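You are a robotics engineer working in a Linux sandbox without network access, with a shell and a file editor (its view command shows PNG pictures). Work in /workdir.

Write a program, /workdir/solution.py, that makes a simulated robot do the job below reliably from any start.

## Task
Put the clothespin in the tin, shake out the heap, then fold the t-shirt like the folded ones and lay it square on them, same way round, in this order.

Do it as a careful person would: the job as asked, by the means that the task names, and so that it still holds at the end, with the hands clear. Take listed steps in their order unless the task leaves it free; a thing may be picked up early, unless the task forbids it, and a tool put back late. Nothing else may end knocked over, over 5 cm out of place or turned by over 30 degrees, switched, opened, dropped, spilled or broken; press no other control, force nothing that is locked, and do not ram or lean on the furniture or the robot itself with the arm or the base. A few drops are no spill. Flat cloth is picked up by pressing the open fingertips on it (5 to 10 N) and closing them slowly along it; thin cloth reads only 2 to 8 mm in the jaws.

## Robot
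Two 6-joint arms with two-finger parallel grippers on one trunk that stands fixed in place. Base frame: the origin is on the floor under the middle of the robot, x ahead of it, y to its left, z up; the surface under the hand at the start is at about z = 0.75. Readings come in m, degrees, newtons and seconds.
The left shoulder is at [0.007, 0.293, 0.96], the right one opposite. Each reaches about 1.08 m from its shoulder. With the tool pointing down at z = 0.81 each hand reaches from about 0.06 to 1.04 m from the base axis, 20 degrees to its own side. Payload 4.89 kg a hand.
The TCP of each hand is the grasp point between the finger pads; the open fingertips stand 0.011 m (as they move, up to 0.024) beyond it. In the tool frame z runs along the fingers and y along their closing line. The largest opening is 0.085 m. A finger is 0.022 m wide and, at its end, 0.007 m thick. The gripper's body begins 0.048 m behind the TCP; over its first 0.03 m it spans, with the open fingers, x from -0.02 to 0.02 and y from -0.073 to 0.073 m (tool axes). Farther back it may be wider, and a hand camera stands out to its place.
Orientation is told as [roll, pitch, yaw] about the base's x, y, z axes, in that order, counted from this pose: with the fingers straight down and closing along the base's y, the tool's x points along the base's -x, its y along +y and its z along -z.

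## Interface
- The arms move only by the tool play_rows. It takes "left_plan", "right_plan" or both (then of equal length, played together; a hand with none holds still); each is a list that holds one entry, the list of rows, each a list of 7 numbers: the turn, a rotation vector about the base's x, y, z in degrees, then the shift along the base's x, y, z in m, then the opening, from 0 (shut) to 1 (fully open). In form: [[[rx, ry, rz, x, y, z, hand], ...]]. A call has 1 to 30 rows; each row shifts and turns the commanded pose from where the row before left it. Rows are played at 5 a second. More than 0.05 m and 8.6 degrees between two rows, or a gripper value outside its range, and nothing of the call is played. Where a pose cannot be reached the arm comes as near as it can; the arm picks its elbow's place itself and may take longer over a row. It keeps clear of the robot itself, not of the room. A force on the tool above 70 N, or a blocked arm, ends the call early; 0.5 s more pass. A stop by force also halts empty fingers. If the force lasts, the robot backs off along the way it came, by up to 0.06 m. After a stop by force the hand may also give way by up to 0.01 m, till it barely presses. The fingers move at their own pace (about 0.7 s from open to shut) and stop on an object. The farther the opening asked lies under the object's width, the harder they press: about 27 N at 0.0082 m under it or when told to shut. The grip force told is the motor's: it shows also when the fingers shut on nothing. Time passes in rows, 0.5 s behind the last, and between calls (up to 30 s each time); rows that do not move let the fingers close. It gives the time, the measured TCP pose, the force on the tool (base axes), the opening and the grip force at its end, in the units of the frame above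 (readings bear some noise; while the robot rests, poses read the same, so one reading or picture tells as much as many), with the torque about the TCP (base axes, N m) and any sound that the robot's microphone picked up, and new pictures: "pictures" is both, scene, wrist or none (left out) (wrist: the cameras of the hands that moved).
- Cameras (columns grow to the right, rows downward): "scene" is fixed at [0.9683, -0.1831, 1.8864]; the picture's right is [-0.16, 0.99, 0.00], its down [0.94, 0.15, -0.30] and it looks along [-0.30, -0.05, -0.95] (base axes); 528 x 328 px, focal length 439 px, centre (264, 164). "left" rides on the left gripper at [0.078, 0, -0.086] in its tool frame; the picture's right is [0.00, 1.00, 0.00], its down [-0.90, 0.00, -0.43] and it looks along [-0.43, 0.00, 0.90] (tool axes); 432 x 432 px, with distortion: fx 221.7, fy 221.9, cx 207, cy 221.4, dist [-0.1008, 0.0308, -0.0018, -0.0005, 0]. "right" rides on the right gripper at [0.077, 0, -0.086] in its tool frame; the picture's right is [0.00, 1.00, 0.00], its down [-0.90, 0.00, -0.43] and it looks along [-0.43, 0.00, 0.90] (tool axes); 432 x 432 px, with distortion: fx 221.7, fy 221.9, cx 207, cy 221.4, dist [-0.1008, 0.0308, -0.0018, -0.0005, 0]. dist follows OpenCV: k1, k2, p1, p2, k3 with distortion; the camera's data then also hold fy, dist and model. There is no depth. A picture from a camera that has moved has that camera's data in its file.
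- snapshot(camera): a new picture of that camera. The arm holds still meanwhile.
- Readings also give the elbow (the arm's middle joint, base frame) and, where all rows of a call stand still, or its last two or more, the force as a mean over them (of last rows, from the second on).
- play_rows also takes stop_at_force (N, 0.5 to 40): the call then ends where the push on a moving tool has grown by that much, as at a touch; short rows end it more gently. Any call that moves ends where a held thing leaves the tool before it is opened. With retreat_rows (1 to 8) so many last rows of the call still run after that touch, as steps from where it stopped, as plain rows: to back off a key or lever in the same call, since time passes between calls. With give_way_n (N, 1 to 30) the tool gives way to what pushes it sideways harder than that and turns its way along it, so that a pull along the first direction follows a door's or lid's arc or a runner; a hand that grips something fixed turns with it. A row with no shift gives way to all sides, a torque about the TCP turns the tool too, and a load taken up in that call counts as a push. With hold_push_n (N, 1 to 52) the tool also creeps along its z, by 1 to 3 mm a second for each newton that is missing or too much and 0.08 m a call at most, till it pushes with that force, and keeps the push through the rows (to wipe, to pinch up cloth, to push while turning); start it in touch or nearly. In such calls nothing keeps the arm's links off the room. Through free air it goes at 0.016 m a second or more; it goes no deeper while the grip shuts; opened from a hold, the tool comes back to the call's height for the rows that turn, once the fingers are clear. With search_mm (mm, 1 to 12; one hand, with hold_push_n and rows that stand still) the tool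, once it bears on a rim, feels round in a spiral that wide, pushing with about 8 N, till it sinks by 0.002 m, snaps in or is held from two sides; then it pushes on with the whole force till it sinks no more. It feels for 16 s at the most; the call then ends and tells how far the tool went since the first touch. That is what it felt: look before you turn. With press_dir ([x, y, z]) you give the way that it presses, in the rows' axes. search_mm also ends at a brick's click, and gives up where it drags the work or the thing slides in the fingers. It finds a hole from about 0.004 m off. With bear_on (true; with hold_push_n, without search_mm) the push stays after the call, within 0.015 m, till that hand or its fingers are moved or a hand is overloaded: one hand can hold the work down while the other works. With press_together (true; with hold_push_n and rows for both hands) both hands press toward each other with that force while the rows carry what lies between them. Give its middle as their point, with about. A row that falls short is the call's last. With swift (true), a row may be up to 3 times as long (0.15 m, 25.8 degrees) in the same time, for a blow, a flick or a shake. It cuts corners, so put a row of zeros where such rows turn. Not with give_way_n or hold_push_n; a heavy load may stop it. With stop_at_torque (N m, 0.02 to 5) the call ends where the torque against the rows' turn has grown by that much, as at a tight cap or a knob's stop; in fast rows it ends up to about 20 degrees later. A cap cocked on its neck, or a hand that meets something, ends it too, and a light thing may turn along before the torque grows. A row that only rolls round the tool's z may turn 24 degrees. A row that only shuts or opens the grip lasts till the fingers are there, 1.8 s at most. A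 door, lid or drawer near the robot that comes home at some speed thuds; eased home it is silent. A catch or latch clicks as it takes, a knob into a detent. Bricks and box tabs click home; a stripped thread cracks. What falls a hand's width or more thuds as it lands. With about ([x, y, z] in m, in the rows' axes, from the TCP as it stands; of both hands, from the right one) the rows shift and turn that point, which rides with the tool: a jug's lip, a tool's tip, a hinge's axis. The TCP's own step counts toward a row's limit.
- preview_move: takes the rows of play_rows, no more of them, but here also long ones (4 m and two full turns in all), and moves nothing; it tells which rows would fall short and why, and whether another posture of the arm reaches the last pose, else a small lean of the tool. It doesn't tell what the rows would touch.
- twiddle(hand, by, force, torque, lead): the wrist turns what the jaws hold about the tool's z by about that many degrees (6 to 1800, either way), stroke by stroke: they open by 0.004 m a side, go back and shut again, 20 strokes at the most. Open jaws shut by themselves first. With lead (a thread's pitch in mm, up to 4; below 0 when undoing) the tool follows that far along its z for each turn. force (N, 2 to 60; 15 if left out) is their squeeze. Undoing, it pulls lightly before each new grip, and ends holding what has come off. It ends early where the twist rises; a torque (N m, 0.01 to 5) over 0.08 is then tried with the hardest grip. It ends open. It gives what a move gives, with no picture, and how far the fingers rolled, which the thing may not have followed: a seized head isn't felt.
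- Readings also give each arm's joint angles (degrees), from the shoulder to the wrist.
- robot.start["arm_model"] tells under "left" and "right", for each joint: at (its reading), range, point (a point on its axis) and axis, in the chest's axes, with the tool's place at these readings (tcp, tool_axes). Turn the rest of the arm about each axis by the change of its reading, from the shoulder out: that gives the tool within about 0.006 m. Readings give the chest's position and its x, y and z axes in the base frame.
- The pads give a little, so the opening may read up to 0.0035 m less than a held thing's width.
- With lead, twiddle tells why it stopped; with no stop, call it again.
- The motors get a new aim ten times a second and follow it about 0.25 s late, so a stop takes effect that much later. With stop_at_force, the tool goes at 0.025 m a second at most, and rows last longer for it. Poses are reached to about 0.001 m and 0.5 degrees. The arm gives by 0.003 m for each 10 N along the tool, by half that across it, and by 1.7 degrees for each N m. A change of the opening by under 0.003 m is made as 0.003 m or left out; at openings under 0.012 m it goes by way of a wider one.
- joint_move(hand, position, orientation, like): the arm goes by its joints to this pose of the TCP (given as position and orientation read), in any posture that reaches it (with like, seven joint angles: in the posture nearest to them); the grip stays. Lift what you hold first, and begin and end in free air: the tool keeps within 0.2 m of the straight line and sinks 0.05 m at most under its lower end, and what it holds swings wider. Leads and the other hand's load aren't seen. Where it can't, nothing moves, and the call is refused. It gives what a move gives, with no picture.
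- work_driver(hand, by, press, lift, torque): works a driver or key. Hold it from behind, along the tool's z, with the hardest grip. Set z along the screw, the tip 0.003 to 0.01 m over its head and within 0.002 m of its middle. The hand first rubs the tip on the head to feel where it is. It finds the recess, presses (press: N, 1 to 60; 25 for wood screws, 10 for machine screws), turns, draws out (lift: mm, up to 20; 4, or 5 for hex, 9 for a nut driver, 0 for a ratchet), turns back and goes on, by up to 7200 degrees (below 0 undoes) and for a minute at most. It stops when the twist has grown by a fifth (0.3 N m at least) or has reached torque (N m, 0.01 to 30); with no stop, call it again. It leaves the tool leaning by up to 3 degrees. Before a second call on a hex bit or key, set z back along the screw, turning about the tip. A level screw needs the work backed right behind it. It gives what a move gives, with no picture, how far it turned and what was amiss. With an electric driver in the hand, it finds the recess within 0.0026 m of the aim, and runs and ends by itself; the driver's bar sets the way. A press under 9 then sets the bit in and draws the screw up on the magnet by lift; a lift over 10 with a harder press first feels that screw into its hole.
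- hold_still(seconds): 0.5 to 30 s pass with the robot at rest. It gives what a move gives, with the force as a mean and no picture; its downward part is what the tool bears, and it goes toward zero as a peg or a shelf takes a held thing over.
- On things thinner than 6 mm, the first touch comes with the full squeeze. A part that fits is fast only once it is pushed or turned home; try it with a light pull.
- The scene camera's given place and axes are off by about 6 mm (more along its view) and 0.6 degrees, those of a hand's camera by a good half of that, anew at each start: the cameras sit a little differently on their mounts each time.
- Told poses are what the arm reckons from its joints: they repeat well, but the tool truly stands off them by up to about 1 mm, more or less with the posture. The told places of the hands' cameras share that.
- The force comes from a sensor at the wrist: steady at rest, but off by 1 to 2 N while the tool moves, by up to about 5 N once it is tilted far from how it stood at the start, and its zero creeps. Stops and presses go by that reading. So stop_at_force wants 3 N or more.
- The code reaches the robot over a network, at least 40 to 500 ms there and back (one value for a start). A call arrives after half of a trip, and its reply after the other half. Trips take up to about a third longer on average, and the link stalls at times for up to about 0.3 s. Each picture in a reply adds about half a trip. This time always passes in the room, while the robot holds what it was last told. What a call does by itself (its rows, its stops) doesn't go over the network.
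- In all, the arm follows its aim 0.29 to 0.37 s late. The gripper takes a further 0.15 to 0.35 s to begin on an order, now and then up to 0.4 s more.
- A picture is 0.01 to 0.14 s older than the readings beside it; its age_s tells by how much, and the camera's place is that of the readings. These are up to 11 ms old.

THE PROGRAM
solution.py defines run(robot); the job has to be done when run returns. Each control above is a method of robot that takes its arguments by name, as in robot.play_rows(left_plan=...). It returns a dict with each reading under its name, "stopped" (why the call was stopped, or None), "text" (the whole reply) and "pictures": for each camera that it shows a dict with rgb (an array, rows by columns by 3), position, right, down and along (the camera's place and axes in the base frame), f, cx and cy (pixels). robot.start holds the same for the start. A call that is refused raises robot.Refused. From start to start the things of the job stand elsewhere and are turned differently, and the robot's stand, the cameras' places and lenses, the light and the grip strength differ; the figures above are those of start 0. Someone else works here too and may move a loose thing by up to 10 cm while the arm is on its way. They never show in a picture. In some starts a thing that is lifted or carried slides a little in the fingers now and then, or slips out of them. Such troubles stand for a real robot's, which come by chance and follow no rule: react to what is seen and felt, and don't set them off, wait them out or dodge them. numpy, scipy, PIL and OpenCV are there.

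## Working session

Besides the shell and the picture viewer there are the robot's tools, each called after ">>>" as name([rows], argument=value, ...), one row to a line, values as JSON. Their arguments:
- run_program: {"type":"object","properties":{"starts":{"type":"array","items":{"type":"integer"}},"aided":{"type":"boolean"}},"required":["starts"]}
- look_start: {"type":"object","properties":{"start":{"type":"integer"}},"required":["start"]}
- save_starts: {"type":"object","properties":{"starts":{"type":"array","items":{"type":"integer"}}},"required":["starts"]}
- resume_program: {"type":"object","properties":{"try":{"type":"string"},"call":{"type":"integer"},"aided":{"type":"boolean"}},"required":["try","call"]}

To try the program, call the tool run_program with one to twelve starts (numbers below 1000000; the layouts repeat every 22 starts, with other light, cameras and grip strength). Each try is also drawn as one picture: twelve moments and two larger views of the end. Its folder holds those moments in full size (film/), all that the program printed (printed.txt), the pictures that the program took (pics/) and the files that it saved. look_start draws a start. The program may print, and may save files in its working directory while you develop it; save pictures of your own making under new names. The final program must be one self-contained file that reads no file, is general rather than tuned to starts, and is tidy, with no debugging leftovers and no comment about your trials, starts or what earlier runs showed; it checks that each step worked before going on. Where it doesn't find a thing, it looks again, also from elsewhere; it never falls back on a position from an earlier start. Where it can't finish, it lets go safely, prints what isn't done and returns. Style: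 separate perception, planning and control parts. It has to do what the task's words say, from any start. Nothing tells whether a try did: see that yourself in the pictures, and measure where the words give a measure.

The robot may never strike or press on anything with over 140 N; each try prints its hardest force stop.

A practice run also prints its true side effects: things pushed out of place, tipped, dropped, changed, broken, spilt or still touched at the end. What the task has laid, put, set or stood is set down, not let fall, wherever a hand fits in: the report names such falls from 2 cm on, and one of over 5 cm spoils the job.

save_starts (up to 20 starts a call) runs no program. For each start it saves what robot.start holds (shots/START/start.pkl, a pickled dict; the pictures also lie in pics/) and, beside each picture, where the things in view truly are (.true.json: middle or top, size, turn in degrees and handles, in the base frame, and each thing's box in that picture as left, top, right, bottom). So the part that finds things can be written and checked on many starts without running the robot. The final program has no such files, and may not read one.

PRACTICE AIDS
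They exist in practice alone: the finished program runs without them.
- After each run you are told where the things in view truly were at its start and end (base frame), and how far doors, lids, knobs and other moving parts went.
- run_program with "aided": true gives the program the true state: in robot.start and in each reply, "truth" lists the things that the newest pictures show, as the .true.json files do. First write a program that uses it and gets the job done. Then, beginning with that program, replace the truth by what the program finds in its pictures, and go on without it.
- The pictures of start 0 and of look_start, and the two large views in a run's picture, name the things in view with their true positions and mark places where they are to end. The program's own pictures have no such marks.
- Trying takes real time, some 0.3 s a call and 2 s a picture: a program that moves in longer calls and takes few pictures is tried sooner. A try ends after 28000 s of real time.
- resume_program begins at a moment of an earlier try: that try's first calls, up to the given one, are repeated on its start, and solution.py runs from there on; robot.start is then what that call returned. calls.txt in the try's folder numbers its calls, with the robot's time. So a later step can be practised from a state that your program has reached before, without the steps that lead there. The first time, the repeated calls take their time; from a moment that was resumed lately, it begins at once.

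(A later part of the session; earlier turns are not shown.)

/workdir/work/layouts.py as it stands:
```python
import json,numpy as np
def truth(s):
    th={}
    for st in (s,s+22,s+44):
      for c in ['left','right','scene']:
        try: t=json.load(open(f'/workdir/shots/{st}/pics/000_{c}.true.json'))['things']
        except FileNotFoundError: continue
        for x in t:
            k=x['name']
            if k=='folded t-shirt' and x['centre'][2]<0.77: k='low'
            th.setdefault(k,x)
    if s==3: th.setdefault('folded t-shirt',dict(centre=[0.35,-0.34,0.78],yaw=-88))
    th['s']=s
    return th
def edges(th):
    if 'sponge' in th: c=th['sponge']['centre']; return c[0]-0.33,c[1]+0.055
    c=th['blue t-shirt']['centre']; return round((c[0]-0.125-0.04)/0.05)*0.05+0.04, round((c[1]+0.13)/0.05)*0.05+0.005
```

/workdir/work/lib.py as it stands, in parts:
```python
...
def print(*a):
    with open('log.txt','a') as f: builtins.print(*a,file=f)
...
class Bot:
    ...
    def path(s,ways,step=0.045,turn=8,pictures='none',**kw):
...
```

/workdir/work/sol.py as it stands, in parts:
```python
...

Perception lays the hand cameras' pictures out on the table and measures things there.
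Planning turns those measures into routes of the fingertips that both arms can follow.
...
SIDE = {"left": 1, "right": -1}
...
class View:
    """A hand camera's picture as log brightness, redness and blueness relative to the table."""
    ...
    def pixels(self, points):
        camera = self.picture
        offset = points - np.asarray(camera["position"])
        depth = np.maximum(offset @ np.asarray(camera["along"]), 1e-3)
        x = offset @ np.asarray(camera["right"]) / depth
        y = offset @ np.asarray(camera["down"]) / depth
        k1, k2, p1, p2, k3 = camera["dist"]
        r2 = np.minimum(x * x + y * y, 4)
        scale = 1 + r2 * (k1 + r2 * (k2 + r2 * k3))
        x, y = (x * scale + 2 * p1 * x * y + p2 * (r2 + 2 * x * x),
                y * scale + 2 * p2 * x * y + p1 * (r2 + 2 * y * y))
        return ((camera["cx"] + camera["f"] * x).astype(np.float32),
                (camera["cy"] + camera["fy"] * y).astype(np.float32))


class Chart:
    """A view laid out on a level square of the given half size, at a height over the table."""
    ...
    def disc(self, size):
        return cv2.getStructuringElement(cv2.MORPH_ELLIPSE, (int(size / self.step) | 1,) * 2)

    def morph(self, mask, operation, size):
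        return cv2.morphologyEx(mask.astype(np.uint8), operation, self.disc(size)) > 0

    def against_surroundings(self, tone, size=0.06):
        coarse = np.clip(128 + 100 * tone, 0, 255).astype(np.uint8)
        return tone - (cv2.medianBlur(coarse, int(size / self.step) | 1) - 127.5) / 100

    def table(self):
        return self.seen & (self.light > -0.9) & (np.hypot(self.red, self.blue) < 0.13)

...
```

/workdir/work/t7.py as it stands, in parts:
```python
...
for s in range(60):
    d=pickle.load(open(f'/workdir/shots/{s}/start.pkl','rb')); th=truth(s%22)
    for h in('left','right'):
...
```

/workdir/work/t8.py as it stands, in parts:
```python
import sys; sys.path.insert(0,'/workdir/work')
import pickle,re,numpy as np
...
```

```bash
cd /workdir && cat > work/t9.py <<'E'
import sys; sys.path.insert(0,'/workdir/work')
import pickle,numpy as np,cv2
from sol import *
from layouts import *
np.set_printoptions(suppress=True,precision=3,linewidth=200)
for s in range(60):
    st=pickle.load(open(f'shots/{s}/start.pkl','rb')); e=np.array(edges(truth(s%22)))
    for h in SIDE:
        v=View(st['pictures'][h],0.085); c=Chart(v,e+[0.3,-0.35],0.35,0.0,0.002); X,Y=np.moveaxis(c.xy-e,2,0)
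        stem=(X>0.33)&(X<0.45)&(abs(Y+0.235)<0.008); 
        if c.seen[stem].mean()<0.95: continue
        free=c.seen&(X>0.03)&(X<0.44)&(Y<-0.3)&(Y>-0.6)&c.morph(c.table()&(c.against_surroundings(c.red-c.blue)<0.085),cv2.MORPH_ERODE,0.03)
        paper=c.seen&(X>0.49)&(X<0.56)&(Y<-0.31)&(Y>-0.37)
        if free.sum()<500: continue
        out=[]
        for t in (c.red,c.light,c.light+2*c.red):
            t=cv2.GaussianBlur(t,(0,0),1)
            r=cv2.morphologyEx(t,cv2.MORPH_BLACKHAT,c.disc(0.014))
            m=np.where(stem,r,0).max(1); out.append((np.percentile(m[m>0],20),np.percentile(r[free],99.9)))
        d=np.linalg.norm(np.append(e+[0.4,-0.235],0.75)-st['pictures'][h]['position'])
        print(s,h[0],'%.2f'%d,np.array(out).ravel(),'paper',(np.array([c.red[paper].mean(),c.blue[paper].mean()]) if paper.sum()>50 else ''),'table',np.percentile(c.red[free],[0.5,99.5]),np.percentile((c.red+c.blue)[free],[0.5,99.5]))
E
python3 work/t9.py
```

```text
0 l 0.62 [0.024 0.004 0.113 0.013 0.16  0.016] paper [0.114 0.066] table [-0.008  0.006] [-0.015  0.014]
2 l 0.53 [0.024 0.005 0.141 0.015 0.194 0.01 ] paper  table [-0.011  0.006] [-0.013  0.01 ]
2 r 0.73 [0.025 0.006 0.132 0.015 0.183 0.017] paper  table [-0.015  0.007] [-0.022  0.011]
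3 l 0.52 [0.019 0.012 0.139 0.014 0.197 0.012] paper [0.018 0.066] table [-0.076  0.004] [-0.059 -0.001]
3 r 0.54 [0.031 0.006 0.155 0.02  0.226 0.017] paper [0.103 0.068] table [-0.013  0.021] [-0.044  0.013]
4 l 0.42 [0.055 0.012 0.217 0.028 0.33  0.031] paper  table [-0.017  0.015] [-0.028  0.034]
5 r 0.60 [0.062 0.005 0.258 0.021 0.385 0.018] paper  table [-0.009  0.012] [-0.043  0.013]
6 l 0.52 [0.044 0.01  0.183 0.025 0.281 0.027] paper [0.117 0.069] table [-0.014  0.012] [-0.04  0.03]
6 r 0.64 [0.049 0.006 0.264 0.021 0.366 0.019] paper  table [-0.01  0.02] [-0.037  0.025]
7 l 0.49 [0.046 0.004 0.159 0.019 0.25  0.016] paper [0.116 0.07 ] table [-0.007  0.006] [-0.013  0.02 ]
7 r 0.66 [0.028 0.01  0.224 0.023 0.291 0.024] paper  table [-0.015  0.012] [-0.031  0.027]
8 l 0.49 [0.046 0.006 0.203 0.021 0.307 0.018] paper [0.114 0.073] table [-0.009  0.008] [-0.02   0.027]
8 r 0.65 [0.058 0.007 0.293 0.023 0.417 0.021] paper [0.111 0.074] table [-0.012  0.008] [-0.028  0.028]
10 l 0.67 [0.021 0.009 0.123 0.009 0.188 0.009] paper [0.049 0.066] table [-0.065  0.012] [-0.064  0.01 ]
11 l 0.65 [0.001 0.005 0.001 0.01  0.001 0.016] paper  table [-0.03  -0.018] [-0.007  0.089]
12 l 0.43 [0.041 0.006 0.214 0.018 0.312 0.01 ] paper [0.08 0.07] table [-0.026  0.003] [-0.023  0.01 ]
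12 r 0.60 [0.039 0.006 0.169 0.018 0.239 0.013] paper  table [-0.023  0.016] [-0.036  0.01 ]
13 l 0.47 [0.046 0.007 0.211 0.021 0.306 0.021] paper [0.117 0.071] table [-0.01   0.008] [-0.015  0.028]
14 l 0.43 [0.036 0.004 0.163 0.019 0.25  0.016] paper [0.114 0.073] table [-0.009  0.009] [-0.022  0.022]
14 r 0.59 [0.043 0.006 0.224 0.02  0.315 0.017] paper [0.114 0.075] table [-0.01   0.019] [-0.032  0.019]
15 l 0.46 [0.036 0.008 0.155 0.02  0.248 0.02 ] paper [0.113 0.067] table [-0.012  0.01 ] [-0.019  0.029]
15 r 0.70 [0.037 0.008 0.232 0.024 0.315 0.023] paper  table [-0.013  0.009] [-0.027  0.03 ]
16 l 0.61 [0.034 0.005 0.145 0.017 0.217 0.017] paper [0.117 0.068] table [-0.009  0.009] [-0.018  0.019]
17 l 0.60 [0.033 0.005 0.229 0.018 0.307 0.018] paper [0.114 0.069] table [-0.009  0.007] [-0.018  0.017]
18 l 0.52 [0.049 0.008 0.206 0.021 0.325 0.017] paper  table [-0.017  0.007] [-0.022  0.015]
19 l 0.52 [0.036 0.005 0.131 0.016 0.195 0.016] paper [0.115 0.07 ] table [-0.01   0.009] [-0.025  0.019]
19 r 0.67 [0.035 0.005 0.23  0.02  0.302 0.019] paper [0.113 0.074] table [-0.01   0.013] [-0.028  0.02 ]
20 l 0.56 [0.039 0.006 0.182 0.019 0.272 0.017] paper [0.108 0.061] table [-0.009  0.008] [-0.022  0.017]
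21 l 0.50 [0.036 0.006 0.185 0.02  0.243 0.018] paper [0.105 0.068] table [-0.014  0.007] [-0.016  0.017]
22 l 0.64 [0.023 0.005 0.137 0.014 0.181 0.015] paper [0.115 0.065] table [-0.01   0.006] [-0.019  0.016]
23 l 0.56 [0.034 0.007 0.157 0.018 0.223 0.016] paper [0.111 0.064] table [-0.017  0.01 ] [-0.02   0.015]
24 r 0.66 [0.036 0.008 0.232 0.022 0.313 0.021] paper  table [-0.012  0.009] [-0.03   0.018]
25 l 0.41 [0.037 0.01  0.178 0.023 0.244 0.023] paper [0.111 0.083] table [-0.014  0.017] [-0.04   0.037]
25 r 0.51 [0.072 0.008 0.268 0.026 0.419 0.021] paper [0.112 0.08 ] table [-0.013  0.02 ] [-0.036  0.029]
26 l 0.49 [0.054 0.007 0.192 0.022 0.308 0.02 ] paper  table [-0.011  0.009] [-0.029  0.022]
26 r 0.62 [0.052 0.005 0.238 0.023 0.345 0.018] paper [0.112 0.073] table [-0.009  0.008] [-0.034  0.016]
27 r 0.64 [0.043 0.005 0.206 0.019 0.289 0.017] paper  table [-0.01   0.007] [-0.032  0.013]
28 l 0.55 [0.03  0.008 0.138 0.02  0.198 0.02 ] paper [0.113 0.067] table [-0.012  0.03 ] [-0.038  0.028]
29 l 0.51 [0.034 0.005 0.16  0.02  0.236 0.017] paper [0.115 0.073] table [-0.009  0.006] [-0.014  0.022]
30 l 0.51 [0.045 0.005 0.213 0.02  0.312 0.018] paper [0.114 0.067] table [-0.008  0.01 ] [-0.036  0.018]
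30 r 0.58 [0.044 0.008 0.226 0.021 0.321 0.021] paper  table [-0.011  0.011] [-0.039  0.021]
31 l 0.56 [0.041 0.004 0.166 0.017 0.253 0.014] paper [0.113 0.068] table [-0.008  0.006] [-0.017  0.016]
32 l 0.55 [0.039 0.005 0.203 0.018 0.3   0.016] paper [0.117 0.068] table [-0.007  0.008] [-0.01   0.023]
33 l 0.70 [0.001 0.008 0.003 0.018 0.005 0.021] paper [0.056 0.033] table [-0.013  0.009] [-0.021  0.021]
34 l 0.49 [0.045 0.01  0.178 0.023 0.264 0.026] paper [0.114 0.07 ] table [-0.014  0.011] [-0.025  0.028]
34 r 0.68 [0.025 0.004 0.139 0.016 0.187 0.014] paper [0.113 0.074] table [-0.009  0.007] [-0.032  0.018]
35 l 0.55 [0.031 0.006 0.124 0.016 0.202 0.015] paper [0.116 0.066] table [-0.009  0.007] [-0.014  0.015]
35 r 0.66 [0.048 0.005 0.204 0.018 0.305 0.017] paper [0.112 0.068] table [-0.009  0.006] [-0.022  0.015]
36 l 0.44 [0.053 0.005 0.184 0.02  0.296 0.018] paper [0.115 0.071] table [-0.009  0.02 ] [-0.022  0.021]
37 l 0.55 [0.024 0.007 0.147 0.018 0.194 0.019] paper  table [-0.011  0.01 ] [-0.015  0.025]
38 l 0.57 [0.031 0.004 0.144 0.014 0.218 0.013] paper [0.116 0.069] table [-0.008  0.006] [-0.018  0.017]
38 r 0.69 [0.036 0.01  0.214 0.024 0.285 0.027] paper  table [-0.015  0.011] [-0.03  0.03]
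39 l 0.55 [0.041 0.004 0.147 0.016 0.249 0.015] paper [0.101 0.063] table [-0.013  0.008] [-0.03   0.012]
39 r 0.59 [0.067 0.005 0.244 0.023 0.373 0.02 ] paper  table [-0.013  0.009] [-0.029  0.013]
40 l 0.55 [0.04  0.007 0.161 0.02  0.26  0.02 ] paper [0.11  0.067] table [-0.011  0.009] [-0.021  0.023]
41 l 0.57 [0.047 0.005 0.162 0.017 0.254 0.015] paper [0.114 0.068] table [-0.009  0.009] [-0.036  0.017]
41 r 0.63 [0.066 0.006 0.266 0.023 0.407 0.021] paper  table [-0.011  0.009] [-0.038  0.014]
43 l 0.53 [0.042 0.006 0.196 0.018 0.305 0.01 ] paper  table [-0.025  0.011] [-0.022  0.011]
44 l 0.60 [0.033 0.005 0.174 0.017 0.256 0.016] paper [0.109 0.066] table [-0.017  0.014] [-0.019  0.011]
45 l 0.60 [0.032 0.01  0.178 0.022 0.244 0.026] paper [0.113 0.07 ] table [-0.014  0.011] [-0.021  0.025]
46 l 0.52 [0.037 0.004 0.131 0.017 0.212 0.012] paper [0.115 0.068] table [-0.006  0.006] [-0.01   0.016]
47 l 0.50 [0.063 0.007 0.267 0.024 0.416 0.019] paper [0.115 0.069] table [-0.011  0.008] [-0.018  0.021]
47 r 0.54 [0.098 0.01  0.329 0.026 0.541 0.027] paper [0.112 0.07 ] table [-0.015  0.031] [-0.043  0.02 ]
48 l 0.45 [0.057 0.005 0.225 0.02  0.331 0.017] paper [0.091 0.072] table [-0.017  0.011] [-0.018  0.017]
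49 r 0.61 [0.066 0.008 0.225 0.025 0.362 0.024] paper  table [-0.018  0.02 ] [-0.041  0.017]
50 l 0.49 [0.044 0.005 0.172 0.017 0.253 0.014] paper  table [-0.009  0.005] [-0.016  0.021]
51 l 0.52 [0.034 0.005 0.146 0.016 0.221 0.015] paper [0.116 0.074] table [-0.008  0.006] [-0.014  0.02 ]
51 r 0.68 [0.023 0.008 0.17  0.019 0.228 0.02 ] paper  table [-0.011  0.01 ] [-0.025  0.023]
52 l 0.51 [0.029 0.004 0.149 0.018 0.219 0.015] paper  table [-0.007  0.006] [-0.012  0.031]
53 l 0.54 [0.027 0.005 0.134 0.016 0.192 0.016] paper [0.105 0.063] table [-0.013  0.007] [-0.017  0.017]
54 l 0.62 [0.021 0.004 0.113 0.014 0.164 0.015] paper [0.098 0.077] table [-0.008  0.006] [-0.014  0.018]
55 l 0.71 [0.001 0.005 0.002 0.014 0.002 0.015] paper [0.06  0.034] table [-0.01   0.007] [-0.017  0.019]
56 l 0.47 [0.047 0.007 0.171 0.021 0.289 0.021] paper [0.115 0.072] table [-0.01   0.008] [-0.016  0.023]
56 r 0.65 [0.047 0.006 0.236 0.021 0.337 0.021] paper [0.116 0.075] table [-0.01   0.012] [-0.037  0.023]
57 r 0.63 [0.03  0.009 0.171 0.021 0.223 0.025] paper  table [-0.014  0.011] [-0.039  0.022]
58 l 0.49 [0.042 0.008 0.149 0.018 0.227 0.02 ] paper [0.113 0.07 ] table [-0.011  0.009] [-0.02   0.021]
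```

```bash
cd /workdir && grep "T blue\|\* \|T folded" runs/031_start118/log.txt | tail -5 | cut -c1-330; grep "T blue\|\* \|T folded" runs/030_start118/log.txt | tail -4 | cut -c1-330;  grep "T blue\|\* " runs/014_start118/log.txt | grep -B2 -A1 "strip\|packet" | cut -c1-330; python3 - <<'E'
import json
t=json.load(open('/workdir/shots/8/pics/000_scene.true.json'))
for x in t['things']:
    if 'shirt' in x['name']: print(x)
print({k:v for k,v in t.items() if k!='things'})
E
```

```text
  * variant sideturn(arms,packet,pile)
  * laid Box(centre=array([ 0.551, -0.512]), angle=np.float64(9.619596418204441), length=np.float64(0.20541779145680394), width=np.float64(0.18298275380825493)) 0.037053
  * variant drag(arms,twist2(arms,packet,pile),pile,h=0.115,lean=-10,depth=0.042,along=-0.005)
  * twisted Box(centre=array([ 0.511, -0.144]), angle=np.float64(9.82978067296806), length=np.float64(0.21363371289665578), width=np.float64(0.18125552035499237))
  * laid Box(centre=array([ 0.55 , -0.513]), angle=np.float64(8.851950379333386), length=np.float64(0.21161712638630487), width=np.float64(0.1777949124928247)) 0.036837
      T blue t-shirt [[0.435, -0.187, 0.771], [0.44, -0.105, 0.78], [0.763, -0.087, 0.764], [0.748, -0.158, 0.774]] neck [0.856, -0.12, 0.752] open 0.52 top 0.799 box [[0.841, -0.216, 0.756], [0.87, -0.068, 0.752], [0.441, -0.053, 0.762], [0.434, -0.235, 0.761]]
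      T blue t-shirt [[0.435, -0.181, 0.763], [0.44, -0.105, 0.78], [0.756, -0.075, 0.765], [0.739, -0.151, 0.78]] neck [0.856, -0.12, 0.752] open 0.52 top 0.792 box [[0.841, -0.216, 0.756], [0.869, -0.068, 0.752], [0.441, -0.053, 0.762], [0.434, -0.234, 0.761]]
  * strip Box(centre=array([ 0.649, -0.139]), angle=np.float64(360.93155510853734), length=np.float64(0.42624853052660294), width=np.float64(0.17714727087915186))
      T blue t-shirt [[0.435, -0.181, 0.763], [0.44, -0.105, 0.78], [0.756, -0.075, 0.765], [0.739, -0.151, 0.78]] neck [0.856, -0.12, 0.752] open 0.52 top 0.793 box [[0.841, -0.216, 0.752], [0.869, -0.068, 0.752], [0.441, -0.053, 0.762], [0.434, -0.234, 0.761]]
--
      T blue t-shirt [[0.441, -0.18, 0.761], [0.442, -0.106, 0.776], [0.559, -0.049, 0.772], [0.511, -0.176, 0.765]] neck [0.435, -0.135, 0.791] open 0.26 top 0.809 box [[0.633, -0.226, 0.768], [0.628, -0.049, 0.758], [0.43, -0.059, 0.771], [0.441, -0.234, 0.761]]
      T blue t-shirt [[0.441, -0.18, 0.76], [0.441, -0.104, 0.766], [0.56, -0.049, 0.771], [0.511, -0.176, 0.764]] neck [0.426, -0.128, 0.752] open 0.27 top 0.79 box [[0.634, -0.226, 0.766], [0.629, -0.049, 0.769], [0.42, -0.057, 0.782], [0.441, -0.235, 0.761]]
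  * packet Box(centre=array([ 0.53, -0.14]), angle=np.float64(543.1547610882968), length=np.float64(0.21648632355398606), width=np.float64(0.1835488597621877))
  * pile Box(centre=array([ 0.551, -0.516]), angle=np.float64(8.745655588869255), length=np.float64(0.21424835409808762), width=np.float64(0.17653572122716105))
{'name': 'blue t-shirt', 'centre': [0.508, 0.245, 0.782], 'corners': [[0.626, 0.291, 0.758], [0.554, 0.343, 0.752], [0.407, 0.176, 0.753], [0.455, 0.145, 0.754]], 'top_z': 0.861, 'own_corners': [[0.511, 0.166, 0.751], [0.504, 0.238, 0.751], [0.607, 0.293, 0.751], [0.43, 0.191, 0.751]], 'lies_open': 0.21, 'neck': [0.532, 0.328, 0.755], 'box': [331, 207, 387, 268]}
{'name': 'folded t-shirt', 'centre': [0.552, -0.513, 0.781], 'size': [0.189, 0.229, 0.021], 'yaw': -83.0, 'tilt': 0, 'foot_top_z': [0.771, 0.792], 'box': [115, 100, 185, 160]}
{'name': 'folded t-shirt', 'centre': [0.554, -0.517, 0.76], 'size': [0.189, 0.229, 0.021], 'yaw': -85.0, 'tilt': 0, 'foot_top_z': [0.748, 0.772]}
{'time_s': 0.0}
```

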